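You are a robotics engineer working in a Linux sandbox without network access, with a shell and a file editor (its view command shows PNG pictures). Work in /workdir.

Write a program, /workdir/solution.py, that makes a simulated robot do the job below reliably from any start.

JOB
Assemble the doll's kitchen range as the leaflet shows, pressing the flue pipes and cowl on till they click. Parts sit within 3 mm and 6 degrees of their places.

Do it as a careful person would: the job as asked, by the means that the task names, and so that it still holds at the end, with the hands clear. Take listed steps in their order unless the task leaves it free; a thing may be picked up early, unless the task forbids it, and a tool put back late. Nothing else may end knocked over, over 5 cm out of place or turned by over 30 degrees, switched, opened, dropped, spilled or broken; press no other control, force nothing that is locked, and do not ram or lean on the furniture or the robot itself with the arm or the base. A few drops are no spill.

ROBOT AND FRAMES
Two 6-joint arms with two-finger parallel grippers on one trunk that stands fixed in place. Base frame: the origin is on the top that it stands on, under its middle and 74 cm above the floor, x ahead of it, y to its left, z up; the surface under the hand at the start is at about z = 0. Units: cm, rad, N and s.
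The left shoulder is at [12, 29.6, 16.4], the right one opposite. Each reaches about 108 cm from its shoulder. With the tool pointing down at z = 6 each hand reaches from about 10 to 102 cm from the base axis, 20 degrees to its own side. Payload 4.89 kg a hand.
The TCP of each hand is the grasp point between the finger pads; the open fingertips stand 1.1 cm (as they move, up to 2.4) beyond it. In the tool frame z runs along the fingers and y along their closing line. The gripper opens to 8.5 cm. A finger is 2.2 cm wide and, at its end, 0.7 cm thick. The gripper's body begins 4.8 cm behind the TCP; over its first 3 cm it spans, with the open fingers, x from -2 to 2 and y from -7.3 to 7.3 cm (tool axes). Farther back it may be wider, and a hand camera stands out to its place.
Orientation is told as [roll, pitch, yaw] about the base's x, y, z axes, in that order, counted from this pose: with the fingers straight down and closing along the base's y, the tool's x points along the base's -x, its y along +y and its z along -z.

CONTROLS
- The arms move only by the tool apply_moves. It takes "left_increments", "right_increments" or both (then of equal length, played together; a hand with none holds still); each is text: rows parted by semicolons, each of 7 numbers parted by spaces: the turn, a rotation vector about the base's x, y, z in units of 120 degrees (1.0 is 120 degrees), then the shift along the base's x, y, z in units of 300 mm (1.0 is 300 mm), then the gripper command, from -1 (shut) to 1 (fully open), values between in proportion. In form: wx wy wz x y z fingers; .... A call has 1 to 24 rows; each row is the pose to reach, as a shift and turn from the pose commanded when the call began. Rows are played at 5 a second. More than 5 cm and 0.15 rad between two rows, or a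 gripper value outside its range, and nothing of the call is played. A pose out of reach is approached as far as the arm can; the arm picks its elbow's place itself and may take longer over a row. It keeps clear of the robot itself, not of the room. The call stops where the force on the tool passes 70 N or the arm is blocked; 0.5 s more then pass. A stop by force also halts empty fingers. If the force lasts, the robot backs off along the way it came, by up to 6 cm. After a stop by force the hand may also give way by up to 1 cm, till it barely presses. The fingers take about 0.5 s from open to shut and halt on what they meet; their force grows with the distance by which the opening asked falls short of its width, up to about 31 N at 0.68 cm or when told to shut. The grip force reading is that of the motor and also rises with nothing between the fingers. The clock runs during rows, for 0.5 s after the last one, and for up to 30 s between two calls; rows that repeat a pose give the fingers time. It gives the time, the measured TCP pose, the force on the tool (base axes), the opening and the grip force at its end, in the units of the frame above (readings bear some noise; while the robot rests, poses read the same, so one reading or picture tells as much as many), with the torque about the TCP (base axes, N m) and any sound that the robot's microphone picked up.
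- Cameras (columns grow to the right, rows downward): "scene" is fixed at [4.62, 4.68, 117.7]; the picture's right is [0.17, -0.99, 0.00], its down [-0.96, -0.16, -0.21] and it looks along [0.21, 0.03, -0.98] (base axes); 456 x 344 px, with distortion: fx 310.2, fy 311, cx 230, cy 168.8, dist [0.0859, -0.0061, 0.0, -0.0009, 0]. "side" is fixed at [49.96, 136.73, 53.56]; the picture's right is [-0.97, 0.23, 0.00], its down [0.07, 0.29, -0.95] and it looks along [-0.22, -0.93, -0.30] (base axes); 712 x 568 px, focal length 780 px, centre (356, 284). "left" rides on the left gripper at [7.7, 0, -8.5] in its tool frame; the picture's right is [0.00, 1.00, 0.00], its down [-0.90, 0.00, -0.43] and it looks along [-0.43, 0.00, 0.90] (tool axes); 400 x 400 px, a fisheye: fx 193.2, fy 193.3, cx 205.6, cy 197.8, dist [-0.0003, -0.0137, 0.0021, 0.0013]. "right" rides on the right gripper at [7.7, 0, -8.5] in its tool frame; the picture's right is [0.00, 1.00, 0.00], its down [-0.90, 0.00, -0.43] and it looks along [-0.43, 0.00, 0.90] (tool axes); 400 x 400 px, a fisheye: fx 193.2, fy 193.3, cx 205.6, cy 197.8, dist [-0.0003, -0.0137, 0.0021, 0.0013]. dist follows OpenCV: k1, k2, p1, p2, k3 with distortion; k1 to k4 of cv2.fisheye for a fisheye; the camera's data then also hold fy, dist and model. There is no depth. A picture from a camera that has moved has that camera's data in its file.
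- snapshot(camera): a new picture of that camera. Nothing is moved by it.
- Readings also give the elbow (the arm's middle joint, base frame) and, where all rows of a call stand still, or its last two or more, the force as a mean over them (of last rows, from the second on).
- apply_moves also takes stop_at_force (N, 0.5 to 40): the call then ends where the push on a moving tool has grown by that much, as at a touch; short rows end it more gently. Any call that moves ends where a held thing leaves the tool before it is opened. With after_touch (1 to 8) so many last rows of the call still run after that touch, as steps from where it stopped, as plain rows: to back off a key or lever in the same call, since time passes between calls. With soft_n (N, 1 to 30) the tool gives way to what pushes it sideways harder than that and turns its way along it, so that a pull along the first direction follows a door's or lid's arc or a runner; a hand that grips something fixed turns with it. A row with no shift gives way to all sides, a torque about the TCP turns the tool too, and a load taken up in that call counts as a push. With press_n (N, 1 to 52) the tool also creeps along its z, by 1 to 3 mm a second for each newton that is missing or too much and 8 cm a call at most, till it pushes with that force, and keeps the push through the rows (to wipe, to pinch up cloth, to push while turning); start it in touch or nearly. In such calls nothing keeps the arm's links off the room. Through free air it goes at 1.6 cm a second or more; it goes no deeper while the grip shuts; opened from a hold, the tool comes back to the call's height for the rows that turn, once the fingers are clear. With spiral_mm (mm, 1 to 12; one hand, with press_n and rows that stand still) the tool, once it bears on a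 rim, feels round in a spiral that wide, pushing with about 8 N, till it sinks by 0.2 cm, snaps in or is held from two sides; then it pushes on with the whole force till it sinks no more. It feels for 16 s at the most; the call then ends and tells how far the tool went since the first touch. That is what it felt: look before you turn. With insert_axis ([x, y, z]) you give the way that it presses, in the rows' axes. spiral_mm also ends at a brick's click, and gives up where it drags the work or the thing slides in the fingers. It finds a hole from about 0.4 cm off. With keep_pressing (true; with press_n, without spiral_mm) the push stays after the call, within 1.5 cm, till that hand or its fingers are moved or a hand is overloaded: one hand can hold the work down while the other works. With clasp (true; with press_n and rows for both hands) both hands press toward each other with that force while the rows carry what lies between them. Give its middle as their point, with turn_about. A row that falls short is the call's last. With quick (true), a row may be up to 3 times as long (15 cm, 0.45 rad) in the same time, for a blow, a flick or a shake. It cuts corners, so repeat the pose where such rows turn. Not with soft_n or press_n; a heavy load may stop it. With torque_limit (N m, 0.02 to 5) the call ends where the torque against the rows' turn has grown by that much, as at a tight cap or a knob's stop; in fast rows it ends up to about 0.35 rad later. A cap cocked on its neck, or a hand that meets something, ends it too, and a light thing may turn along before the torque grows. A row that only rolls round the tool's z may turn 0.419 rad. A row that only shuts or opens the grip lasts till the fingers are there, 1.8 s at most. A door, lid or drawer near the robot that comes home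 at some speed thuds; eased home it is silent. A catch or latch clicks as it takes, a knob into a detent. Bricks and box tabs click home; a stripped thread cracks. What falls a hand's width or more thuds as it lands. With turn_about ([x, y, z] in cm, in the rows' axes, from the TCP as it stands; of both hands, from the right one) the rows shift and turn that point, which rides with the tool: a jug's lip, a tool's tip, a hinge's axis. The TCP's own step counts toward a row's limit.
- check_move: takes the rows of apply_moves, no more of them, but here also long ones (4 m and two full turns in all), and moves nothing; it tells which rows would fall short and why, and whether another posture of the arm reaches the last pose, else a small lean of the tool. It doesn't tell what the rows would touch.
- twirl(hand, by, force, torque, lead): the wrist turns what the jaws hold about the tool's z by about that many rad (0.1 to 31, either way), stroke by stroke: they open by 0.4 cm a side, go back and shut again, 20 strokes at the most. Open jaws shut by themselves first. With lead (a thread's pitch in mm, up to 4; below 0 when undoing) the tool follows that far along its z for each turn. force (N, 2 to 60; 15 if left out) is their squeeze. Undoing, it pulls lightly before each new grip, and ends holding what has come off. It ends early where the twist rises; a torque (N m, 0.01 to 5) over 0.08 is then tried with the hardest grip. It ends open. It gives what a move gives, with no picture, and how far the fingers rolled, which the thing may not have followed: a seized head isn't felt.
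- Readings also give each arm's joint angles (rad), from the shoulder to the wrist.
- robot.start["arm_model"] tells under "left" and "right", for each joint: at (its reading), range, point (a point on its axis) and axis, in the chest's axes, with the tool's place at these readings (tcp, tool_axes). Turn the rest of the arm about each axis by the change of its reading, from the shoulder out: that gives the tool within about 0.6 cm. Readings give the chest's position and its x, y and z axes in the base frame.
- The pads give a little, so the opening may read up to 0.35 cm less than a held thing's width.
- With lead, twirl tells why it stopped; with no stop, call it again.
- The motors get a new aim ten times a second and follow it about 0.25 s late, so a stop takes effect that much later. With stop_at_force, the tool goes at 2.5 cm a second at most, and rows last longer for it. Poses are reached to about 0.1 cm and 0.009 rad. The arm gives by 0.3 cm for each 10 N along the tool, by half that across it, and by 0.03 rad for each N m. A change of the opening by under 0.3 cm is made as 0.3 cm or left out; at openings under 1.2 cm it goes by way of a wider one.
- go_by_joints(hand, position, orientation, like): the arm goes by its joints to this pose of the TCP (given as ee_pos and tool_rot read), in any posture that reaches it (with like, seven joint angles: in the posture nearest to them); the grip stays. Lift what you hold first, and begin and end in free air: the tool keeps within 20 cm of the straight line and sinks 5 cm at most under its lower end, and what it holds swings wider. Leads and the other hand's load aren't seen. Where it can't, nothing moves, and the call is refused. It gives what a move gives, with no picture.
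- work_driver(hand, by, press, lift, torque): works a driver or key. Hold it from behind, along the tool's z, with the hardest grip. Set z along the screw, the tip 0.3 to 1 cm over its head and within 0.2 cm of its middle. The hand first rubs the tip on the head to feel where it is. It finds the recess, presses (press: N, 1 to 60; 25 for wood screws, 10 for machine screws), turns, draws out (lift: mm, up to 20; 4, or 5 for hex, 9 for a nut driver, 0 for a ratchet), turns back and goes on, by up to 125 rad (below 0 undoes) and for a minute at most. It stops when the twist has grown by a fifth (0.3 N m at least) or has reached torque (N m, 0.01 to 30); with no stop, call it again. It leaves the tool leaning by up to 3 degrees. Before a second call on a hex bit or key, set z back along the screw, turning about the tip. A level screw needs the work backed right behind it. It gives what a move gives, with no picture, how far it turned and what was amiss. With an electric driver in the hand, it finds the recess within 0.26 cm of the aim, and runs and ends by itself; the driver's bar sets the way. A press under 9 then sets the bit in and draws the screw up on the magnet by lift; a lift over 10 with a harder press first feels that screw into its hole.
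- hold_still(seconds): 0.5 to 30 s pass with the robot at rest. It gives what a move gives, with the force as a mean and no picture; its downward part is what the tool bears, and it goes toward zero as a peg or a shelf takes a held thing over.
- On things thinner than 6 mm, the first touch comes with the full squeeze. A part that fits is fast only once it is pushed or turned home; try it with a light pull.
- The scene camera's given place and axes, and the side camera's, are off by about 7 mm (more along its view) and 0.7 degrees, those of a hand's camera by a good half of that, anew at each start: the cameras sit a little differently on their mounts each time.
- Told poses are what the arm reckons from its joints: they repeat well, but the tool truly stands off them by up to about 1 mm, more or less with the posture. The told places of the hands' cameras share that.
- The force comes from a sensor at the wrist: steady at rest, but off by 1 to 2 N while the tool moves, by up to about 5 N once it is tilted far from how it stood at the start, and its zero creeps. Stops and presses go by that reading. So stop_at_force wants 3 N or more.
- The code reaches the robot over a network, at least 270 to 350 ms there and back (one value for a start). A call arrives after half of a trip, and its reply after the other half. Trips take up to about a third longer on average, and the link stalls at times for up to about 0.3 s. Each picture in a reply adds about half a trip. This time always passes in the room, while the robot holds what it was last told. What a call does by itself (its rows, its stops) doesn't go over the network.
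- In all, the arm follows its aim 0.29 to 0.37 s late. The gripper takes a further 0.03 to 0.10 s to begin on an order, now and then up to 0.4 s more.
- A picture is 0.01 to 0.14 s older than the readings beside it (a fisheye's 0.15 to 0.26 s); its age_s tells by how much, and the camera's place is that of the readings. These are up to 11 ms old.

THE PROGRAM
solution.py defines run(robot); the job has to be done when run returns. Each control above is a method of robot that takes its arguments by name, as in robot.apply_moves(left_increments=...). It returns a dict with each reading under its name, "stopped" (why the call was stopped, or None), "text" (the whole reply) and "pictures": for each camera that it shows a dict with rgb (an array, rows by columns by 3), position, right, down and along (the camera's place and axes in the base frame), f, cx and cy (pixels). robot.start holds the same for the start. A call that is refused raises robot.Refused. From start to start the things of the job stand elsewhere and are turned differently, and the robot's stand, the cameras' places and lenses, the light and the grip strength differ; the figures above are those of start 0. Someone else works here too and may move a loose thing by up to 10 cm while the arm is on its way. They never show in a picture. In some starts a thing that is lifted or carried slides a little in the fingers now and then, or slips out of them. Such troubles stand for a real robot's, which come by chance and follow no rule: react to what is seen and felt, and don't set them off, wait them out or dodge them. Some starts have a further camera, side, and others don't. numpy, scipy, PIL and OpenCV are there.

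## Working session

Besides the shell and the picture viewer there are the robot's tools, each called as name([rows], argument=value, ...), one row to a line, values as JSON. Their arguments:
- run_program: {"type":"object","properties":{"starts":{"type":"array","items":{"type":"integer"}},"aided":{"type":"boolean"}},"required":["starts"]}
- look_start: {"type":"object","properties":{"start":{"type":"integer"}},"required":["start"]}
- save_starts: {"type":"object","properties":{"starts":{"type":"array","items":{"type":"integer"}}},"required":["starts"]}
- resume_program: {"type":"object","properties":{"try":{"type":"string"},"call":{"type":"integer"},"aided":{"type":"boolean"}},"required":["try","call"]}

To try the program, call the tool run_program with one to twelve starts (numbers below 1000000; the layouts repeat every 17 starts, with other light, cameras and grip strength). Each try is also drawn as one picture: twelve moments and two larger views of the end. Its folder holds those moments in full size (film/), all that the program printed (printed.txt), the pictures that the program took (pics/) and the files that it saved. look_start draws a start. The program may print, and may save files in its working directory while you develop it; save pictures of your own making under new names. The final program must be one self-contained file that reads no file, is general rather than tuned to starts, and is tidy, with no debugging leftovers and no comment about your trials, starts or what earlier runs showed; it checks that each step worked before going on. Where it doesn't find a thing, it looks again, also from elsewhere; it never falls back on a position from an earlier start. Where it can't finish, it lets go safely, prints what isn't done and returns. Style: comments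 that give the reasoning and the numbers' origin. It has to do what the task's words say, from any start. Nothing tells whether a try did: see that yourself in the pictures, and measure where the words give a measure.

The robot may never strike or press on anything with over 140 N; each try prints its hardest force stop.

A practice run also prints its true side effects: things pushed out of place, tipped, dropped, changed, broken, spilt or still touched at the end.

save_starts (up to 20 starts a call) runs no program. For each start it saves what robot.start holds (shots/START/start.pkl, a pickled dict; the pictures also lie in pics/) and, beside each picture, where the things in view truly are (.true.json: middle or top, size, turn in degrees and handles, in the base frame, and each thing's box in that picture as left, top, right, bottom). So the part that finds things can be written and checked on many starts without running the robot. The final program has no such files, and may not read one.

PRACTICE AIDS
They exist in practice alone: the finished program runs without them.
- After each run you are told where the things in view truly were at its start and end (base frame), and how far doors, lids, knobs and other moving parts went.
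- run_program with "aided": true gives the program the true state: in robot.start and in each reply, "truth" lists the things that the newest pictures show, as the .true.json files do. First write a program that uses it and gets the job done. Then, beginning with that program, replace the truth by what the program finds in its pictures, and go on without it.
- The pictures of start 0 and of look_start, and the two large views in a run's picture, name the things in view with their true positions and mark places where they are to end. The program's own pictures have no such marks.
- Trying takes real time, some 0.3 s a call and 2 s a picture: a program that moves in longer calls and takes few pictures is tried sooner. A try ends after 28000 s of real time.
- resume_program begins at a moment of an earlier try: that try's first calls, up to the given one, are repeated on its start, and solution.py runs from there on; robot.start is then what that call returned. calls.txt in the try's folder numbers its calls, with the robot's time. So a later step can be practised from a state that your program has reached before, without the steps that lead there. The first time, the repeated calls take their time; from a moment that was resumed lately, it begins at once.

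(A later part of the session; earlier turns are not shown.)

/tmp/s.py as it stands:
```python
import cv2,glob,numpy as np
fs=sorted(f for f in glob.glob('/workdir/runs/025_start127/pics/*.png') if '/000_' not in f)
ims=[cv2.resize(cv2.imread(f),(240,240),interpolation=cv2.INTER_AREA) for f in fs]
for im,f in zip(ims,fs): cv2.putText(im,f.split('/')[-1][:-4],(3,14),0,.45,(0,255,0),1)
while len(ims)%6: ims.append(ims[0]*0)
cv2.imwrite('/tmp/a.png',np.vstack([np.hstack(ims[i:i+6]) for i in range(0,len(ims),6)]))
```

```bash
cd /workdir && cat src/65_find* && cat dev/off.py dev/ed.py && ls runs/025_start127/pics runs/025_start118/pics | head -60; cat runs/025_start127/printed.txt; cat runs/025_start118/printed.txt
```

```text
# --------------------------------------------------------------------------
# Finding: each pixel is likened to the kit's paints, and drawings of a part,
# in every way that it can lie, are matched to the patches of its paint.
# --------------------------------------------------------------------------

# Mean and spread of each paint's tone, beside that of the table in the same
# light: the logarithms of brightness, of red over blue and of green over both.
TONES = {"table": ((0, 0, 0), (0.07, 0.02, 0.01)), "board": ((-0.23, 0.2, 0.04), (0.08, 0.02, 0.01)),
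         "black": ((-1, -0.08, -0.02), (0.27, 0.07, 0.02)), "coal": ((-1.25, 0.15, -0.07), (0.27, 0.18, 0.04)),
         "silver": ((-0.2, -0.07, -0.01), (0.4, 0.06, 0.02)), "loaf": ((-0.46, 0.85, 0.08), (0.12, 0.1, 0.03)),
         "cream": ((0.02, 0.09, 0.03), (0.15, 0.04, 0.015)), "brass": ((-0.75, 1, 0.28), (0.35, 0.33, 0.1)),
         "copper": ((-0.7, 0.85, -0.05), (0.55, 0.35, 0.05)), "blue": ((-0.66, -0.64, 0), (0.25, 0.17, 0.03)),
         "lining": ((-1, 1.1, -0.08), (0.7, 0.45, 0.07)),
         "green": ((-1.3, -0.12, 0.3), (0.5, 0.1, 0.1)), "slate": ((-0.72, -0.15, -0.03), (0.22, 0.05, 0.02))}
PAINTS = list(TONES)[2:]
GROUNDS = {"table": 3, "board": 3, "slate": 3, "black": 10}  # what parts may lie on, and how much likelier it is than a part
ANY, SEEN = len(PAINTS), len(PAINTS) + 1  # two more layers of a picture's paints
EDGES_ALONE = 0.13  # edges alone agree more easily than edges and paints, by about so much
SEARCHED = ((-6, 54), (-58, 58))  # the table between the robot's bases, the leaflet and its edges


def tone_of(colours):
    return np.log(colours + 8) @ np.float32([[1 / 3, 1, -0.5], [1 / 3, 0, 1], [1 / 3, -1, -0.5]])


def local_median(tone, counted, window):
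    """The other pixels are set to the lowest and the highest value in turn, which doesn't
    sway it, and a few of them to the whole picture's level, for where none is counted."""
    scale, level = np.float32([80, 200, 400]), np.median(tone[counted | ~counted.any()], axis=0)
    others = np.array([0, 255] * 10 + [128])[np.cumsum(~counted).reshape(400, 400, 1) % 21]
    coded = np.clip(np.where(counted[..., None], (tone - level) * scale + 128.5, others), 0, 255)
    return (cv2.medianBlur(np.uint8(coded), window) - np.float32(128)) / scale + level


def backdrop(picture, things):
    """The depth and paint that each pixel would have if there were only these things."""
    pixels = np.stack(np.meshgrid(*[np.arange(0.5, 400, 2)] * 2), axis=-1).reshape(-1, 2)
    rays = picture.rays(pixels)
    depths, paints = first_hits([*things, (picture.hand, picture.tool)], picture.eye, rays)
    unseen = ~picture.in_field(pixels) | picture.behind_arms(rays, depths)
    depths[unseen], paints[unseen] = 0, ""
    return (each.reshape(200, 200).repeat(2, axis=0).repeat(2, axis=1) for each in (depths, paints))


def tones(picture, world):
    """The picture's tones with the light taken out, and masks of where each kind of bare ground would be seen."""
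    _, paints = backdrop(picture, world.fixed())
    if world.range is None:
        paints[paints == "table"] = "board"
    masks = {ground: np.uint8(paints == ground) for ground in GROUNDS}
    tone = tone_of(picture.image)
    light = tone - masks["board"][..., None] * np.float32(TONES["board"][0])
    pale = cv2.erode(masks["table"] + masks["board"], np.ones((5, 5))) > 0
    rough = local_median(light, pale, 201)
    if world.range is not None:
        # Then over 10 cm, with dark pixels counted a quarter: the hob would fill most of that.
        counted = pale & ((light - rough)[..., 0] > -0.4) | pale & (np.arange(400) % 4 == 0)
        rough = local_median(light, counted, int(5 * picture.focal[0] / (picture.eye[2] + 2)) * 2 + 1)
    return tone - rough, masks


def density(tone, mean, spread):
    return (1 + (((tone - np.float32(mean)) / np.float32(spread)) ** 2).sum(axis=-1) / 6) ** -4.5 / np.prod(spread)


def paint_layers(picture, world):
    """For each pixel how like each paint it is, how unlike the ground, and whether it is seen."""
    if picture.paints is None:
        tone, masks = tones(picture, world)
        ground = 1e-9
        for name, mask in masks.items():
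            mean, spread = TONES[name]
            shadow = density(tone, np.add(mean, (-0.3, 0, 0)), np.multiply(spread, (2, 1.5, 1.5)))
            ground = ground + cv2.dilate(mask, np.ones((5, 5))) * GROUNDS[name] * (density(tone, mean, spread) + shadow / 6)
        each = np.dstack([density(tone, *TONES[paint]) for paint in PAINTS])
        best = each.max(axis=-1, keepdims=True)
        painted = best / (best + ground[..., None])
        layers = np.dstack([painted * np.sqrt(each / best), painted, np.ones((400, 400))])
        picture.paints = np.uint8(255 * layers * cv2.erode(sum(masks.values()), np.ones((5, 5)))[..., None])
    return picture.paints


def layers_at(picture, world, points):
    column, row = np.moveaxis(np.clip(picture.pixels(points).round().astype(int), 0, 399), -1, 0)
    return paint_layers(picture, world)[row, column].astype(np.float32) / 255


class Patch:
    """The paints about a point of a picture, on a grid that suits a shape's size."""

    def __init__(self, picture, world, shape, middle, slide):
        self.shape, self.eye, self.slide = shape, picture.eye, slide
        cells = np.stack(np.meshgrid(*[np.arange(-18 - slide, 19 + slide)] * 2), axis=-1)
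        self.grid = middle + (shape.radius + 0.4) / 17 * cells @ swing(Z, middle - self.eye)[:, :2].T
        self.layers = layers_at(picture, world, self.grid)
        self.rays = unit(self.grid[slide:slide + 37, slide:slide + 37].reshape(-1, 3) - self.eye)

    def match(self, at):
        """Slides a drawing of the shape over the patch. Gives the best share of pixels that agree,
        among those in the drawing and the painted ones just outside it, and where that is."""
        paints = first_hits([(self.shape, at)], self.eye, self.rays)[1].reshape(37, 37)

        def overlap(layer, mask):
            return cv2.matchTemplate(np.ascontiguousarray(self.layers[..., layer]), np.float32(mask), cv2.TM_CCORR)

        inside = paints != ""
        filled = ndimage.binary_fill_holes(inside)
        ring = ndimage.binary_dilation(filled, iterations=3) & ~filled
        agree = sum(overlap(PAINTS.index(paint), paints == paint) for paint in np.unique(paints[inside]))
        share = agree / (0.7 * overlap(SEEN, inside) + 0.3 * inside.sum() + overlap(ANY, ring) + 1)
        row, column = np.unravel_index(share.argmax(), share.shape)
        return share.max(), self.grid[row + 18, column + 18]


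def sighted(world, shape, rotation, eye, point):
    """The pose of a shape that lies on the line of sight through a point."""
    for _ in range(2):
        at = world.laid(shape, rotation, point)
        point = eye + (point - eye) * (apply(at, shape.centre)[2] - eye[2]) / (point[2] - eye[2])
    return world.laid(shape, rotation, point)


def showing(pictures, point, things):
    """The pictures that show a point, the nearest first."""
    pictures = [p for p in pictures if np.linalg.norm(p.eye - point) < 42 and p.shows(point, things)]
    return sorted(pictures, key=lambda p: np.linalg.norm(p.eye - point))


def paint_map(pictures, world):
    """The paints as from above, just over the board or the fitted hob, at 0.4 cm a cell; near pictures count most."""
    grid = np.stack(np.meshgrid(*(np.arange(*span, 0.4) for span in SEARCHED), [1.6], indexing="ij"), axis=-1)[:, :, 0]
    over_hob = world.ground(grid.reshape(-1, 3) + HOB_TOP * Z).reshape(grid.shape[:2]) > HOB_TOP
    grid[over_hob] += HOB_TOP * Z
    total = sum(layers_at(p, world, grid) * (30 / np.linalg.norm(grid - p.eye, axis=-1, keepdims=True)) ** 10
                for p in pictures)
    return grid, total / (total[..., SEEN:] + 0.02)


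def spots(shape, grid, layers):
    """Where there are patches of a shape's main paint that have about its size. The tin has two."""
    paint = sum(layers[..., PAINTS.index(name)] for name in ({*shape.paints} if "loaf" in shape.paints else shape.paints[:1]))
    heat = ndimage.gaussian_filter(paint, shape.radius) - 0.7 * ndimage.gaussian_filter(paint, 2.5 * shape.radius)
    peaks = (heat == ndimage.maximum_filter(heat, 7)) & (heat > 0.2 * heat.max()) & (heat > 0.02)
    return grid[peaks][np.argsort(-heat[peaks])[:12]]


def settle(part, guess, pictures, world, reaches=(4, 3, 2, 2)):
    """Fits a loose part. Where that comes near to a way in which it can lie, it does lie so."""
    things, part = world.things(part.shape), part.plain
    shape = part.shape
    at, found = fit(shape, guess, leeway((0.5, 0.5, 0.15), (6, 6, 15)), pictures, things, reaches)
    lying = []
    for rest in rests(part):
        down = min(((at @ spin)[:3, :3] @ -rest[2] for spin in part.turns), key=lambda d: d[2])
        if down[2] < -0.5:
            lying += world.leanings(shape, swing(down, -Z) @ at[:3, :3], apply(at, shape.centre))
    guess = min(lying, key=lambda p: gap(p, at)[1], default=None)
    if guess is None or gap(guess, at)[1] > 35:
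        return at, found
    slack = 0.5 if len(world.tilts(shape, apply(at, shape.centre), 30)) == 1 else 2
    snapped = fit(shape, guess, leeway((0.3, 0.3, 0.04), (slack, slack, 8)), pictures, things, (3, 2))
    return snapped if snapped[1] > found - 0.1 else (at, found)


def rolled(kettle, at, pictures, things):
    """The kettle is nearly a ball, so only its bow and spout tell how it is turned: of all
    rotations, it has the one that puts the bow on thin dark lines and the spout on blue."""
    belly, radius = 1.35 * Z, 1.65
    bow, spout = (np.vstack([apply(rod.at, spread(rod.half[2], 0.25)[:, None] * Z) for rod in kettle.wires if rod.paint == paint])
                  for paint in ("black", "blue"))

    def scores(middle, rotations):
        total = np.zeros(len(rotations))
        for picture in pictures:
            tone, ahead = tone_of(picture.image), middle - picture.eye
            size = int(0.45 * picture.focal[0] / np.linalg.norm(ahead)) * 2 + 1
            column, row = np.clip(picture.pixels(middle), size, 399 - size).astype(int)
            dark = cv2.morphologyEx(tone[..., 0], cv2.MORPH_BLACKHAT, np.ones((size, size))) / 0.3
            blue = 1.3 - (tone[..., 1] - np.median(tone[row - size:row + size, column - size:column + size, 1])) / 0.35
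            for marks, layer in ((bow, dark), (spout, blue)):
                points = middle + (marks - belly) @ rotations.transpose(0, 2, 1)
                seen = np.linalg.norm(np.cross(unit(points - picture.eye), ahead), axis=-1) > radius
                seen |= ((points - middle) @ ahead < 0) & (marks is bow)
                layer = ndimage.gaussian_filter(np.clip(layer, 0, 1), 1)
                total += (seen * (ndimage.map_coordinates(layer, picture.pixels(points).T[::-1], order=1).T - 0.25)).mean(axis=1)
        return total

    middle, results = apply(at, belly), []
    rotations = Rotation.from_quat(np.random.default_rng(0).normal(size=(30000, 4))).as_matrix()  # about 7 degrees apart
    score = scores(middle, rotations)
    for _ in range(3):
        best = rotations[score.argmax()]
        score[np.einsum("nij,ij->n", rotations, best) > 1 + 2 * np.cos(np.radians(22))] = -np.inf
        results.append(fit(kettle.figure(at), pose(middle - best @ belly, best), leeway((0.2, 0.2, 0.1), 6), pictures, things)[0])
    return max(results, key=lambda result: scores(apply(result, belly), result[None, :3, :3])[0])


def spun(part, at, pictures, things):
    """Turns a round part about its axis to where its wires stand out most from what lies beside them."""
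    marks = np.vstack([apply(rod.at, spread(rod.half[2], 0.1)[:, None] * Z) for rod in part.wires])
    spins = [pose(rotation=about(Z, a)) for a in range(360)]
    points, score = np.array([apply(at @ spin, marks) for spin in spins]), np.zeros(len(spins))
    for picture in pictures:
        away = (points - picture.eye).reshape(-1, 3)
        front = first_hits([(part.plain.shape, at), (picture.hand, picture.tool)], picture.eye, unit(away))[0]
        seen = (front > np.linalg.norm(away, axis=1)).reshape(len(spins), -1)
        tone = tone_of(cv2.remap(picture.image, np.float32(picture.pixels(points)), None, cv2.INTER_LINEAR))
        odd = (tone - ndimage.median_filter(tone, (51, 1, 1), mode="wrap")) / (0.1, 0.1, 0.02)
        score += (np.minimum(np.linalg.norm(odd, axis=2), 4) * seen).sum(axis=1) / np.linalg.norm(away[0]) ** 2
    return at @ spins[ndimage.gaussian_filter1d(score, 2, mode="wrap").argmax()]


def creases_found(shape, at, pictures, things):
    found = []
    for picture in pictures:
        points, steps, plain = picture.outline(shape, at, things)
        if np.count_nonzero(plain == 0):
            misses, sure = picture.edges_beside(points[plain == 0], steps[plain == 0], 2)
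            found += list(sure * np.exp(-0.5 * misses ** 2))
    return np.mean(found) if found else 1.0


def merit(part, at, found, pictures, world):
    """How well a pose explains the pictures' paints and edges, from 0 to 1. Some
    parts look much the same upside down, and few do lie so: that counts for less."""
    shape = part.plain.shape
    paint = np.mean([Patch(p, world, shape, apply(at, shape.centre), 1).match(at)[0] for p in pictures])
    usual = at[2, 2] > 0.6 or part.is_door or "pipe" in part.name
    if usual and part.name == "ash pan":  # only the creases of its hollow tell its top from its bottom
        paint *= min(1, creases_found(shape, at, pictures, world.things(shape)) / 0.55)
    skin = apply(at, shape.skin)
    lies = abs((skin[:, 2] - world.ground(skin)).min()) < 0.3
    return paint * (0.3 + 0.7 * found) * (1 if usual else 0.85) * (1 if lies else 0.75)


def recognise(part, point, pictures, world):
    """The merit and pose of a part, if it is the thing that lies at about this point."""
    plain, shape, pictures = part.plain, part.plain.shape, showing(pictures, point, world.fixed())[:3]
    if not pictures:
        return 0.0, None
    patch, tries = Patch(pictures[0], world, shape, point, 12), []
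    for rest, tilt in itertools.product(rests(plain), world.tilts(shape, point, 14)):
        matches = [(*patch.match(sighted(world, shape, tilt @ rotation, patch.eye, point)), tilt @ rotation)
                   for rotation in headings(plain, rest)]
        shares = np.array([match[0] for match in matches])
        peaks = np.flatnonzero(shares == ndimage.maximum_filter1d(shares, 3, mode="wrap"))
        tries += [(*matches[i], rest is rests(plain)[0]) for i in peaks[np.argsort(-shares[peaks])[:4]]]
    tries.sort(key=lambda t: -t[0])
    results = [(0.0, None)]
    for share, where, rotation, _ in [t for t in tries if t[3]][:2] + [t for t in tries if not t[3]][:4]:
        if share > max(0.2, 0.7 * tries[0][0]):
            at, found = settle(part, sighted(world, shape, rotation, patch.eye, where), pictures, world)
            results.append((merit(part, at, found, pictures, world), at))
    return max(results, key=lambda r: r[0])


def find_range(pictures):
    """The range's rough pose: it is the only green thing on the table, and it faces the robot."""
    world = World()
    grid, layers = paint_map(pictures, world)
    heat = ndimage.gaussian_filter(layers[..., PAINTS.index("green")], 10)
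    point = grid.reshape(-1, 3)[heat.argmax()]
    picture = min(pictures, key=lambda p: np.linalg.norm(p.eye - point))
    height = BOARD_TOP + RANGE.centre[2]

    def at_height(p):
        return picture.eye + (p - picture.eye) * (height - picture.eye[2]) / (p[2] - picture.eye[2])

    def standing(p, yaw):
        return pose(at_height(p) - about(Z, yaw) @ RANGE.centre, about(Z, yaw))

    patch = Patch(picture, world, RANGE, at_height(point), 12)
    share, where, yaw = max(((*patch.match(standing(point, yaw)), yaw) for yaw in range(-40, 41, 5)), key=lambda t: t[0])
    for p in pictures:
        p.paints = None  # they were worked out without the board
    return standing(where, yaw) if share > 0.4 else None


def yellowness(door, at, pictures, things=()):
    """How much yellower than the ring about it a door's knob is, where it would be seen."""
    spot, total = apply(at, door.pinches[0].point), 0
    for p in pictures:
        if first_hits([(door.shape, at), *things], p.eye, unit([spot - p.eye]))[1][0] == "brass":
            ring = np.array([swing(Z, spot - p.eye) @ about(Z, a) @ X for a in range(0, 360, 45)])
            pixels = np.float32(p.pixels(spot + np.array([0.2 * ring, 0.9 * ring])))
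            inner, outer = tone_of(cv2.remap(p.image, pixels, None, cv2.INTER_LINEAR)) @ (0, 1, 3)
            total += np.percentile(inner, 75) - np.median(outer) - 0.25
    return total


def pattern(door, at, pictures, things):
    """How well it agrees with a pose that a door's front has a pattern and its back is plain."""
    plate, total = door.shape.solids[0], 0
    grid = np.array(list(itertools.product([0], *[np.linspace(-0.8, 0.8, 25)] * 2))) * plate.half
    for p in pictures:
        facing = -unit(p.eye - apply(at, plate.at[:3, 3])) @ at[:3, 0]
        points = apply(at @ plate.at, grid - np.sign(facing) * plate.half * X)
        depths = first_hits([*things, (p.hand, p.tool)], p.eye, unit(points - p.eye))[0]
        seen = ndimage.binary_erosion((depths > np.linalg.norm(points - p.eye, axis=1)).reshape(25, 25), iterations=2, border_value=1)
        if abs(facing) > 0.3 and seen.mean() > 0.2:
            tone = tone_of(cv2.remap(p.image, np.float32(p.pixels(points)).reshape(25, 25, 2), None, cv2.INTER_LINEAR))
            busy = np.linalg.norm(tone - ndimage.median_filter(tone, (7, 7, 1)), axis=-1)[seen].mean()
            total += np.sign(facing) * seen.mean() * np.clip(np.log(busy / 0.035), -0.7, 0.7)  # 0.01 behind, 0.1 in front
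    return total


def faced(door, at, pictures, things):
    """A door's plate fits four ways round. Its knob and its pattern tell which is right, and the
    knob can't be in anything. Where they don't tell, it stays as it is, or else it is upright."""
    def likelihood(way):
        sunk = min(0, distances(things, apply(way, door.pinches[0].point)[None], 1)[0] - 0.1)
        return yellowness(door, way, pictures, things) + pattern(door, way, pictures, things) + 2 * sunk + 0.3 * (way is at) + 0.05 * way[2, 2]

    middle = apply(at, door.shape.solids[0].at[:3, 3])
    best = max(at, *(turned(at, about(axis, 180), middle) for axis in at[:3, :3].T), key=likelihood)
    return at if best is at else fit(door.shape, best, leeway(0.3, 8), pictures, things, (4, 3, 2, 2))[0]


def oriented(part, at, pictures, things):
    """The pose of a part whose outline doesn't tell how it is turned."""
    method = faced if part.is_door else rolled if part.glossy else spun if part.wires else None
    return method(part, at, pictures, things) if method and pictures else at


def in_holder(part, guess, pictures, world, least_yellow):
    """The merit and pose of a door, if it stands at about this pose or the other way round. Its faces
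    then look like the board, so its edges tell, and the yellow of its knob which way it faces."""
    shape, middle = part.shape, apply(guess, part.shape.solids[0].at[:3, 3])
    views = showing(pictures, middle + Z, world.fixed())[:4]
    guess = max(guess, turned(guess, about(Z, 180), middle), key=lambda at: yellowness(part, at, views))
    at, found = fit(shape, guess, leeway((0.1, 0.2, 0.03), (0.5, 1.5, 0.7)), views, world.things(shape), (3, 3, 2, 2))
    return (found - EDGES_ALONE, at) if views and yellowness(part, at, views) > least_yellow else (0.0, None)


def identify(parts, pictures, world):
    """Enters the parts that the pictures show. Parts of one paint can pass
    for each other, so the places are shared out for the best sum of merits."""
    grid, layers = paint_map(pictures, world)
    places, claims = [], {}
    for row, part in enumerate(parts):
        results = [recognise(part, point, pictures, world) for point in spots(part.shape, grid, layers)]
        results += [in_holder(part, world.board @ pose(holder.centre * (1, 1, 0)), pictures, world, 0.2)
                    for holder, slot in HOLDERS.items() if part.is_door and 0 < slot - 2 * part.shape.high[1] < 0.5]
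        for score, at in results:
            if score > 0.2:
                middle = apply(at, part.shape.centre)
                column = next((i for i, p in enumerate(places) if np.linalg.norm(p - middle) < 1.6), len(places))
                places[column:column + 1] = [middle]
                claims[row, column] = max(claims.get((row, column), (0, None)), (score, at), key=lambda r: r[0])
    merits = np.array([[claims.get((row, column), [0])[0] for column in range(len(places))] for row in range(len(parts))])
    for row, column in sorted(zip(*linear_sum_assignment(-merits ** 2)), key=lambda pair: -merits[pair]):
        others = [(part.shape, at) for part, at in world.loose.items()]
        if merits[row, column] and distances(others, places[column][None], 2)[0] > 0.9:
            world.loose[parts[row]] = claims[row, column][1]
            world.met.add(parts[row].name)


# offline helpers: rebuild Picture objects from saved shots
import pickle,glob,time,sys,os
DEBUG=False
def trace(*a): pass
def note(*a):
    if DEBUG: print(*a)
for f in sorted(glob.glob('/workdir/src/*.py')): exec(compile(open(f).read(),f,'exec'))
from vw import load,sheet
from lay import SH
np.set_printoptions(suppress=True,linewidth=220,precision=3)
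RUNS=[d[14:] for d in sorted(glob.glob('/workdir/runs/00[89]_*'))]
NAME={'fire grate':'grate','glowing coal heap':'coal','loaf tin':'loaf tin','ash pan':'ash pan','fire door panel':'fire door','oven door panel':'oven door','hob plate':'hob','hotplate cover':'cover','stew pot':'pot','stew pot lid':'lid','tiny kettle':'kettle','long flue pipe':'long pipe','brass flue pipe':'brass pipe','flue cowl':'cowl'}
class Fake:
    def __init__(s): s.start=pickle.load(open('/workdir/shots/0/start.pkl','rb'))
    def snapshot(s,camera): return dict(pictures={camera:s.d})
def arms():
    r=Fake(); L,R=Arm(r,'left'),Arm(r,'right'); L.other,R.other=R,L; return dict(left=L,right=R)
def pic(A,d):
    a=A[d['hand']]; a.robot.d=d; a.tool=d['tool']; a.width=d['width']; a.other.tool=a.other.parked; p=Picture(a); p.d=d; return p
def pics(run,A,tags):
    return [pic(A,d) for d in load(run) if d['tag'].split(':')[0] in tags]
def draw(p,shape,at,things=(),size=300,gam=.7,pad=10,box=None):
    P,st,strong=p.outline(shape,at,list(things)); uv=p.pixels(P); al=p.pixels(apply(at,shape.skin))
    lo,hi=(al.min(0)-pad,al.max(0)+pad) if box is None else np.array(box,float); c=(lo+hi)/2; z=size/(hi-lo).max()
    M=np.array([[z,0,size/2-z*c[0]],[0,z,size/2-z*c[1]]])
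    im=cv2.warpAffine((255*(p.d['rgb']/255.)**gam).astype(np.uint8),M,(size,size),flags=cv2.INTER_CUBIC)
    for q,s in zip(uv@M[:,:2].T+M[:,2],strong): cv2.circle(im,(int(q[0]*4),int(q[1]*4)),3,(255,0,0) if s else (255,255,0),-1,cv2.LINE_AA,2)
    return im
K=kit(); PARTS={p.name:p for p in K}; TRUE={v:k for k,v in NAME.items()}
def shot(run,i,A=None,cache={}):
    if run not in cache: cache[run]=load(run)
    d=cache[run][i]; A=A or arms()
    if 'rgb' not in d: d['rgb']=cv2.imdecode(d['png'],1)
    A[d['hand']].mount=d['mount']; p=pic(A,d); W=World(); W.range=d['range']; W.board=d.get('board',W.range)
    W.loose={PARTS[n]:a for n,a in d['loose'].items()}; W.fitted={PARTS[n]:a for n,a in d['fitted'].items()}
    p.W=W; p.load=d['load'] and (PARTS[d['load'][0]],d['tool']@d['load'][1]); return p
def sub(f,a,b,n=1):
    s=open(f).read(); assert s.count(a)>=1,(f,a); assert n==0 or s.count(a)==n,(f,a,s.count(a)); open(f,'w').write(s.replace(a,b))
def span(f,a,b,new):
    s=open(f).read(); i=s.index(a); j=s.index(b,i) if b else len(s); open(f,'w').write(s[:i]+new+s[j:])
MO,R,S,W,G,F,P,J=['src/%s.py'%n for n in '30_models 40_robot 50_space 55_world 60_sight 65_find 70_plan 80_job'.split()]
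runs/025_start118/pics:
000_left.json
000_left.png
000_right.json
000_right.png
000_scene.json
000_scene.png
000_side.json
000_side.png
006_left.json
006_left.png
010_left.json
010_left.png
013_left.json
013_left.png
017_left.json
017_left.png
020_left.json
020_left.png
024_left.json
024_left.png
027_left.json
027_left.png
031_left.json
031_left.png
035_left.json
035_left.png
038_left.json
038_left.png
042_left.json
042_left.png
045_left.json
045_left.png
061_right.json
061_right.png
065_right.json
065_right.png
068_right.json
068_right.png
072_right.json
072_right.png
075_right.json
075_right.png
079_right.json
079_right.png
083_right.json
083_right.png
086_right.json
086_right.png
090_right.json
090_right.png
093_right.json
093_right.png
097_right.json
097_right.png
1001_right.json
1001_right.png
1004_right.json
1004_right.png
1007_right.json
Stopped, since the range's edges were not made out. Not done: grate, loaf tin, coal, ash pan, oven door, fire door, hob, long pipe, brass pipe, cowl, pot, cover, kettle, lid
Looking for the fire door again, since stopped in row 15 (left hand): the held thing left the tool; the commanded pose is now the measured one.
Looking for the long pipe again, since stopped in row 5 (right hand): the held thing left the tool; the commanded pose is now the measured one.
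Looking for the cover again, since the cover can't be taken.
Looking for the cover again, since the cover can't be taken.
Looking for the cover again, since the cover can't be taken.
Stopped, since the cover can't be taken. Not done: cover, kettle, lid
```

```bash
cd /workdir && sed -n 420,640p src/80_job.py
```

```text
                self.use(arm)
                self.spread_jaws(arm, 0)
                seated = world.fitted[part]
                world.fitted[part] = shifted(seated, lead - 0.5 * unit(lead))  # it may stand out as far as this
                try:
                    self.travel(arm, shifted(start, 0.2 * Z))
                finally:
                    world.fitted[part] = seated
                arm.home_in(start, -0.2 * Z)
                return arm, tool
        raise Trouble(f"the {part.name} can't be reached")

    def push_home(self, part):
        """Pushes a part the rest of its way with the shut fingertips. Tells whether it got there."""
        out, lead = self.world.range[:3, :3] @ part.out, 1.2 if part.clicks else part.travel - 0.6
        rolls = (0, 180, 90, 270, 45, 135, 225, 315)[:8 if part.clicks else 2]
        arm, tool = self.reach_with_tips(part, self.seat_of(part) + part.push, lead * np.array(part.out), rolls)
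        clicks, touched = arm.clicks, arm.feel(-out, lead + 0.4, 4, (0, 1.0))
        if touched and (part.clicks or (arm.tool[:3, 3] - tool[:3, 3]) @ out > 0.25):
            self.press(arm, out, 32 if part.clicks else 12)
        left = (arm.tool[:3, 3] - tool[:3, 3]) @ out
        note("push", touched, left, arm.force)
        arm.line(shifted(arm.aim, 1.0 * out))
        return arm.clicks > clicks or touched and abs(left) < 0.25

    def rub(self, part):
        """Moves a part round in its seat with the shut fingertips on its top, in a spiral that dies away.
        It drops off a rim that it stands on, and the sides that it meets leave it in their middle."""
        arm, tool = self.reach_with_tips(part, self.seat_of(part) + part.top * Z, 1.2 * Z, (90, 270) if part.seat[1] > 0 else (0, 180))
        if not arm.feel(-Z, 1.6, 3, (0, 1.6)):
            return False
        middle = shifted(tool, (arm.tool[2, 3] - tool[2, 3] - 0.13) * Z)  # the arm gives, and presses with 4 N
        widest = part.play + 0.3
        radii = np.concatenate([np.linspace(0, widest, 4), np.linspace(widest, 0.12, 32), (0, 0)])
        arm.play([shifted(middle, radius * about(Z, 45 * i) @ X) for i, radius in enumerate(radii)])
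        arm.line(shifted(arm.aim, 0.5 * Z), 0.25)
        touched = arm.feel(-Z, 1.0, 3, (1, 0))
        left = arm.tool[2, 3] - tool[2, 3]
        note("rub", touched, middle[2, 3] + 0.13 - tool[2, 3], left)
        arm.line(shifted(arm.aim, 1.0 * Z))
        return touched and abs(left) < 0.25

    def shove(self, part):
        """Pushes a part that can't be taken out of its corner, with the fingertips just above the ground."""
        world = self.world
        arm, tool, shift = next(shoves(part, world, self.arms), (None,) * 3)
        if arm is None:
            raise Stuck(f"the {part.name} can't be taken")
        self.use(arm)
        self.spread_jaws(arm, 0)
        self.travel(arm, shifted(tool, HOVER * Z))
        arm.line(shifted(tool, 1.2 * Z))
        if arm.feel(-Z, 1.6, 3, (0, 1.0)):
            arm.line(shifted(arm.aim, 0.12 * Z))
        begun = arm.tool[:3, 3]
        arm.feel(unit(shift), np.linalg.norm(shift), 8, (0, 0))
        note("shove", part.name, begun[2] - tool[2, 3], arm.tool[:3, 3] - begun, arm.force)
        at = world.loose[part]
        world.loose[part] = world.laid(part.shape, at[:3, :3], apply(at, part.shape.centre) + arm.tool[:3, 3] - begun - 0.5 * unit(shift))
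        arm.line(shifted(arm.aim, 1.0 * Z - 0.5 * unit(shift)), 0.5)

    # ---- Checking and mending

    def check(self, part):
        """Looks at a part that was let go in the range. Tells whether it sits in its place, or None if it isn't about there."""
        world, shape = self.world, part.plain.shape
        towards = ((-0.8, 0.4, 1), (-0.25, -0.4, 1), (-1, -0.2, 0.8), (0.3, 0.4, 1))[:4 if part.wires else 2]
        point = apply(world.range, np.add(part.seat, part.shape.centre))
        pictures = [p for toward in towards for p in self.look(self.arms, point, 15, world.range[:3, :3] @ toward)]
        frame = self.refit_range(pictures, [])
        seat, things = frame @ pose(self.seat_of(part)), world.things(part.shape)
        at, found = fit(shape, seat, leeway((0.12, 0.12, 0.04), (0.2, 0.2, 2)), pictures, things)
        guesses = [seat, shifted(seat, 0.35 * Z)]
        if part.host and not part.clicks:  # a foot may stand on the rim of its hole with one side
            guesses += [shifted(turned(seat, about(cross(side, Z), 15), seat[:3, 3]), 0.25 * (Z + side)) for side in (X, -X, Y, -Y)]
        if part.push:  # it may stand anywhere on its way in
            guesses += [shifted(seat, frame[:3, :3] @ part.out * out) for out in np.arange(0.7, part.travel, 0.7)]
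        free, better = max((fit(shape, guess, leeway(0.3, 6), pictures, things, (6, 4, 3, 2, 2)) for guess in guesses),
                           key=lambda result: result[1])
        at = oriented(part, free if better > found + 0.1 else at, pictures, things)
        note("check", part.name, found, better, twist(seat, at, shape.centre))
        if max(found, better) < 0.42 or Evidence(part, pictures, world).support(at) < SUPPORTED:
            return None
        world.fitted[part] = inverse(frame) @ at
        if part.is_door and gap(at, seat)[1] > 90:
            self.give_up_seat(part)
            raise Trouble(f"the {part.name} is the wrong way round")
        # The task allows 3 mm and 6 degrees, and the pictures are good to 0.5 mm and 1.5 degrees.
        return bool(np.all(np.less(difference(part, at, seat), (0.25, 3.8))))

    def settle_in(self, part, in_doubt):
        """Sees to it that a part that was let go in the range sits in its place. If it
        doesn't, and pushing or rubbing doesn't help, it counts as loose again."""
        remedy = self.push_home if part.push else self.rub if part.top else None
        seen = self.check(part) if in_doubt or part not in self.short else False
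        if part not in self.short and (seen or part.clicks):
            return True
        for last in (False, True) if remedy else ():
            if seen is None and in_doubt:  # the fingers would go blindly at whatever is there
                break
            felt, seen = remedy(part), self.check(part)
            if felt and seen or last and (felt or seen and not part.clicks):
                self.short.discard(part)
                return True
            in_doubt = not felt
        self.give_up_seat(part)
        return False

    def give_up_seat(self, part):
        self.short.discard(part)
        self.world.loose[part] = self.world.range @ self.world.fitted.pop(part)

    def clear_hand(self, move):
        """After a step that went wrong: a part that is still held goes back to where it was."""
        arm, world = self.arms[0], self.world
        self.park(arm.other)
        if arm.load:
            part, at = arm.load[0], arm.tool @ arm.load[1]
            middle = apply(at, part.shape.centre)
            off = apply(inverse(world.range), middle) - part.seat - part.shape.centre
            if arm.width > 0.12 and gap(at, move.start)[0] > 0.5:
                self.set_down(move, back=True)
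            elif arm.width > 0.12:
                world.loose[part] = at
            elif np.linalg.norm((off - np.clip(off @ part.out, 0, part.travel) * np.array(part.out))[:2]) < 0.7:
                world.fitted[part] = pose(self.seat_of(part))  # it may have dropped onto its way in
                self.short |= {part} if part.push or part.top else set()
            else:
                world.loose[part] = world.laid(part.shape, at[:3, :3], middle * (1, 1, 0) + 2 * Z)
            arm.load = None
        if arm.opening == 0 and arm.width > 0.12:
            arm.set_jaws(max(1.3, arm.width + GAPE))

    def fit_part(self, part):
        """Moves a part, and looks what has come of it, until it sits in its place. Tells whether all went smoothly."""
        world, shunned, move, in_doubt = self.world, [], None, False
        troubles = [Trouble(f"the {part.name} did not stay in its place")]
        for arm in self.arms:
            arm.barred = []
        for _ in range(16):
            try:
                self.clear_hand(move)
                if part in world.fitted and self.settle_in(part, in_doubt):
                    return len(troubles) == 1
                self.find(part, in_doubt or part in world.awry)
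                move = plan_move(part, world, self.arms, shunned)
                if move is None and in_doubt:  # its fall may have moved what lay beside it
                    self.review_beside(part)
                    move = plan_move(part, world, self.arms, shunned)
                if move is None:
                    self.shove(part)
                    continue
                note("move", part.name, move.arm.name, move.final, move.grasp.pinch.point, move.grasp.cost,
                     angle((move.start @ move.grasp.tool)[:3, 2], -Z), angle((move.end @ move.grasp.tool)[:3, 2], -Z))
                shunned += [move.grasp, move.arm]
                self.take(move)
                (self.insert if move.final else self.set_down)(move)
                in_doubt = False
            except Trouble as trouble:
                troubles.append(trouble)
                in_doubt = True
                note("trouble", str(trouble))
                print(f"Looking for the {part.name} again, since {trouble}.")
                if sum(isinstance(each, Stuck) for each in troubles) == 3:
                    break
        self.clear_hand(move)
        raise troubles[-1]

    def assemble(self):
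        for part in self.parts:
            if not self.fit_part(part):  # a fall or a knock may have shifted what stands free on the hob
                hosts = [each.host for each in self.world.fitted]
                for each in list(self.world.fitted):
                    if each.host and not each.clicks and each.name not in hosts and each is not part:
                        self.done.remove(each)
                        self.fit_part(each)
                        self.done.append(each)
            self.done.append(part)

    def withdraw(self):
        """Leaves the hands clear. A part that is still held is lowered onto whatever is under it."""
        for arm in self.arms:
            if arm.load:
                arm.feel(-Z, arm.tool[2, 3], 3)
                arm.set_jaws(max(1.3, arm.width + GAPE))
                arm.load = None
            self.park(arm)


def probes(first, second, count):
    """Offsets to the side, the nearest first, so close that one of them finds an opening with these two plays."""
    grid = 1.3 * np.array(list(itertools.product(range(-3, 4), repeat=2))) @ (first, second)
    return grid[np.argsort(np.linalg.norm(grid * (1, 1.1, 1), axis=1), kind="stable")[:count]]


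def run(robot):
    job = Job(robot)
    try:
        try:
            job.get_bearings()
        except Trouble:
            job.get_bearings()  # something may have been moved between the pictures
        job.assemble()
        print("The range is assembled.")
    except Exception as trouble:  # whatever it was, the hands are to end empty and clear
        note(traceback.format_exc())
        print(f"Stopped, since {trouble}. Not done:", ", ".join(part.name for part in job.parts if part not in job.done))
    try:
        job.withdraw()
    except Trouble as trouble:
        print(f"The hands may not be clear, since {trouble}.")
```

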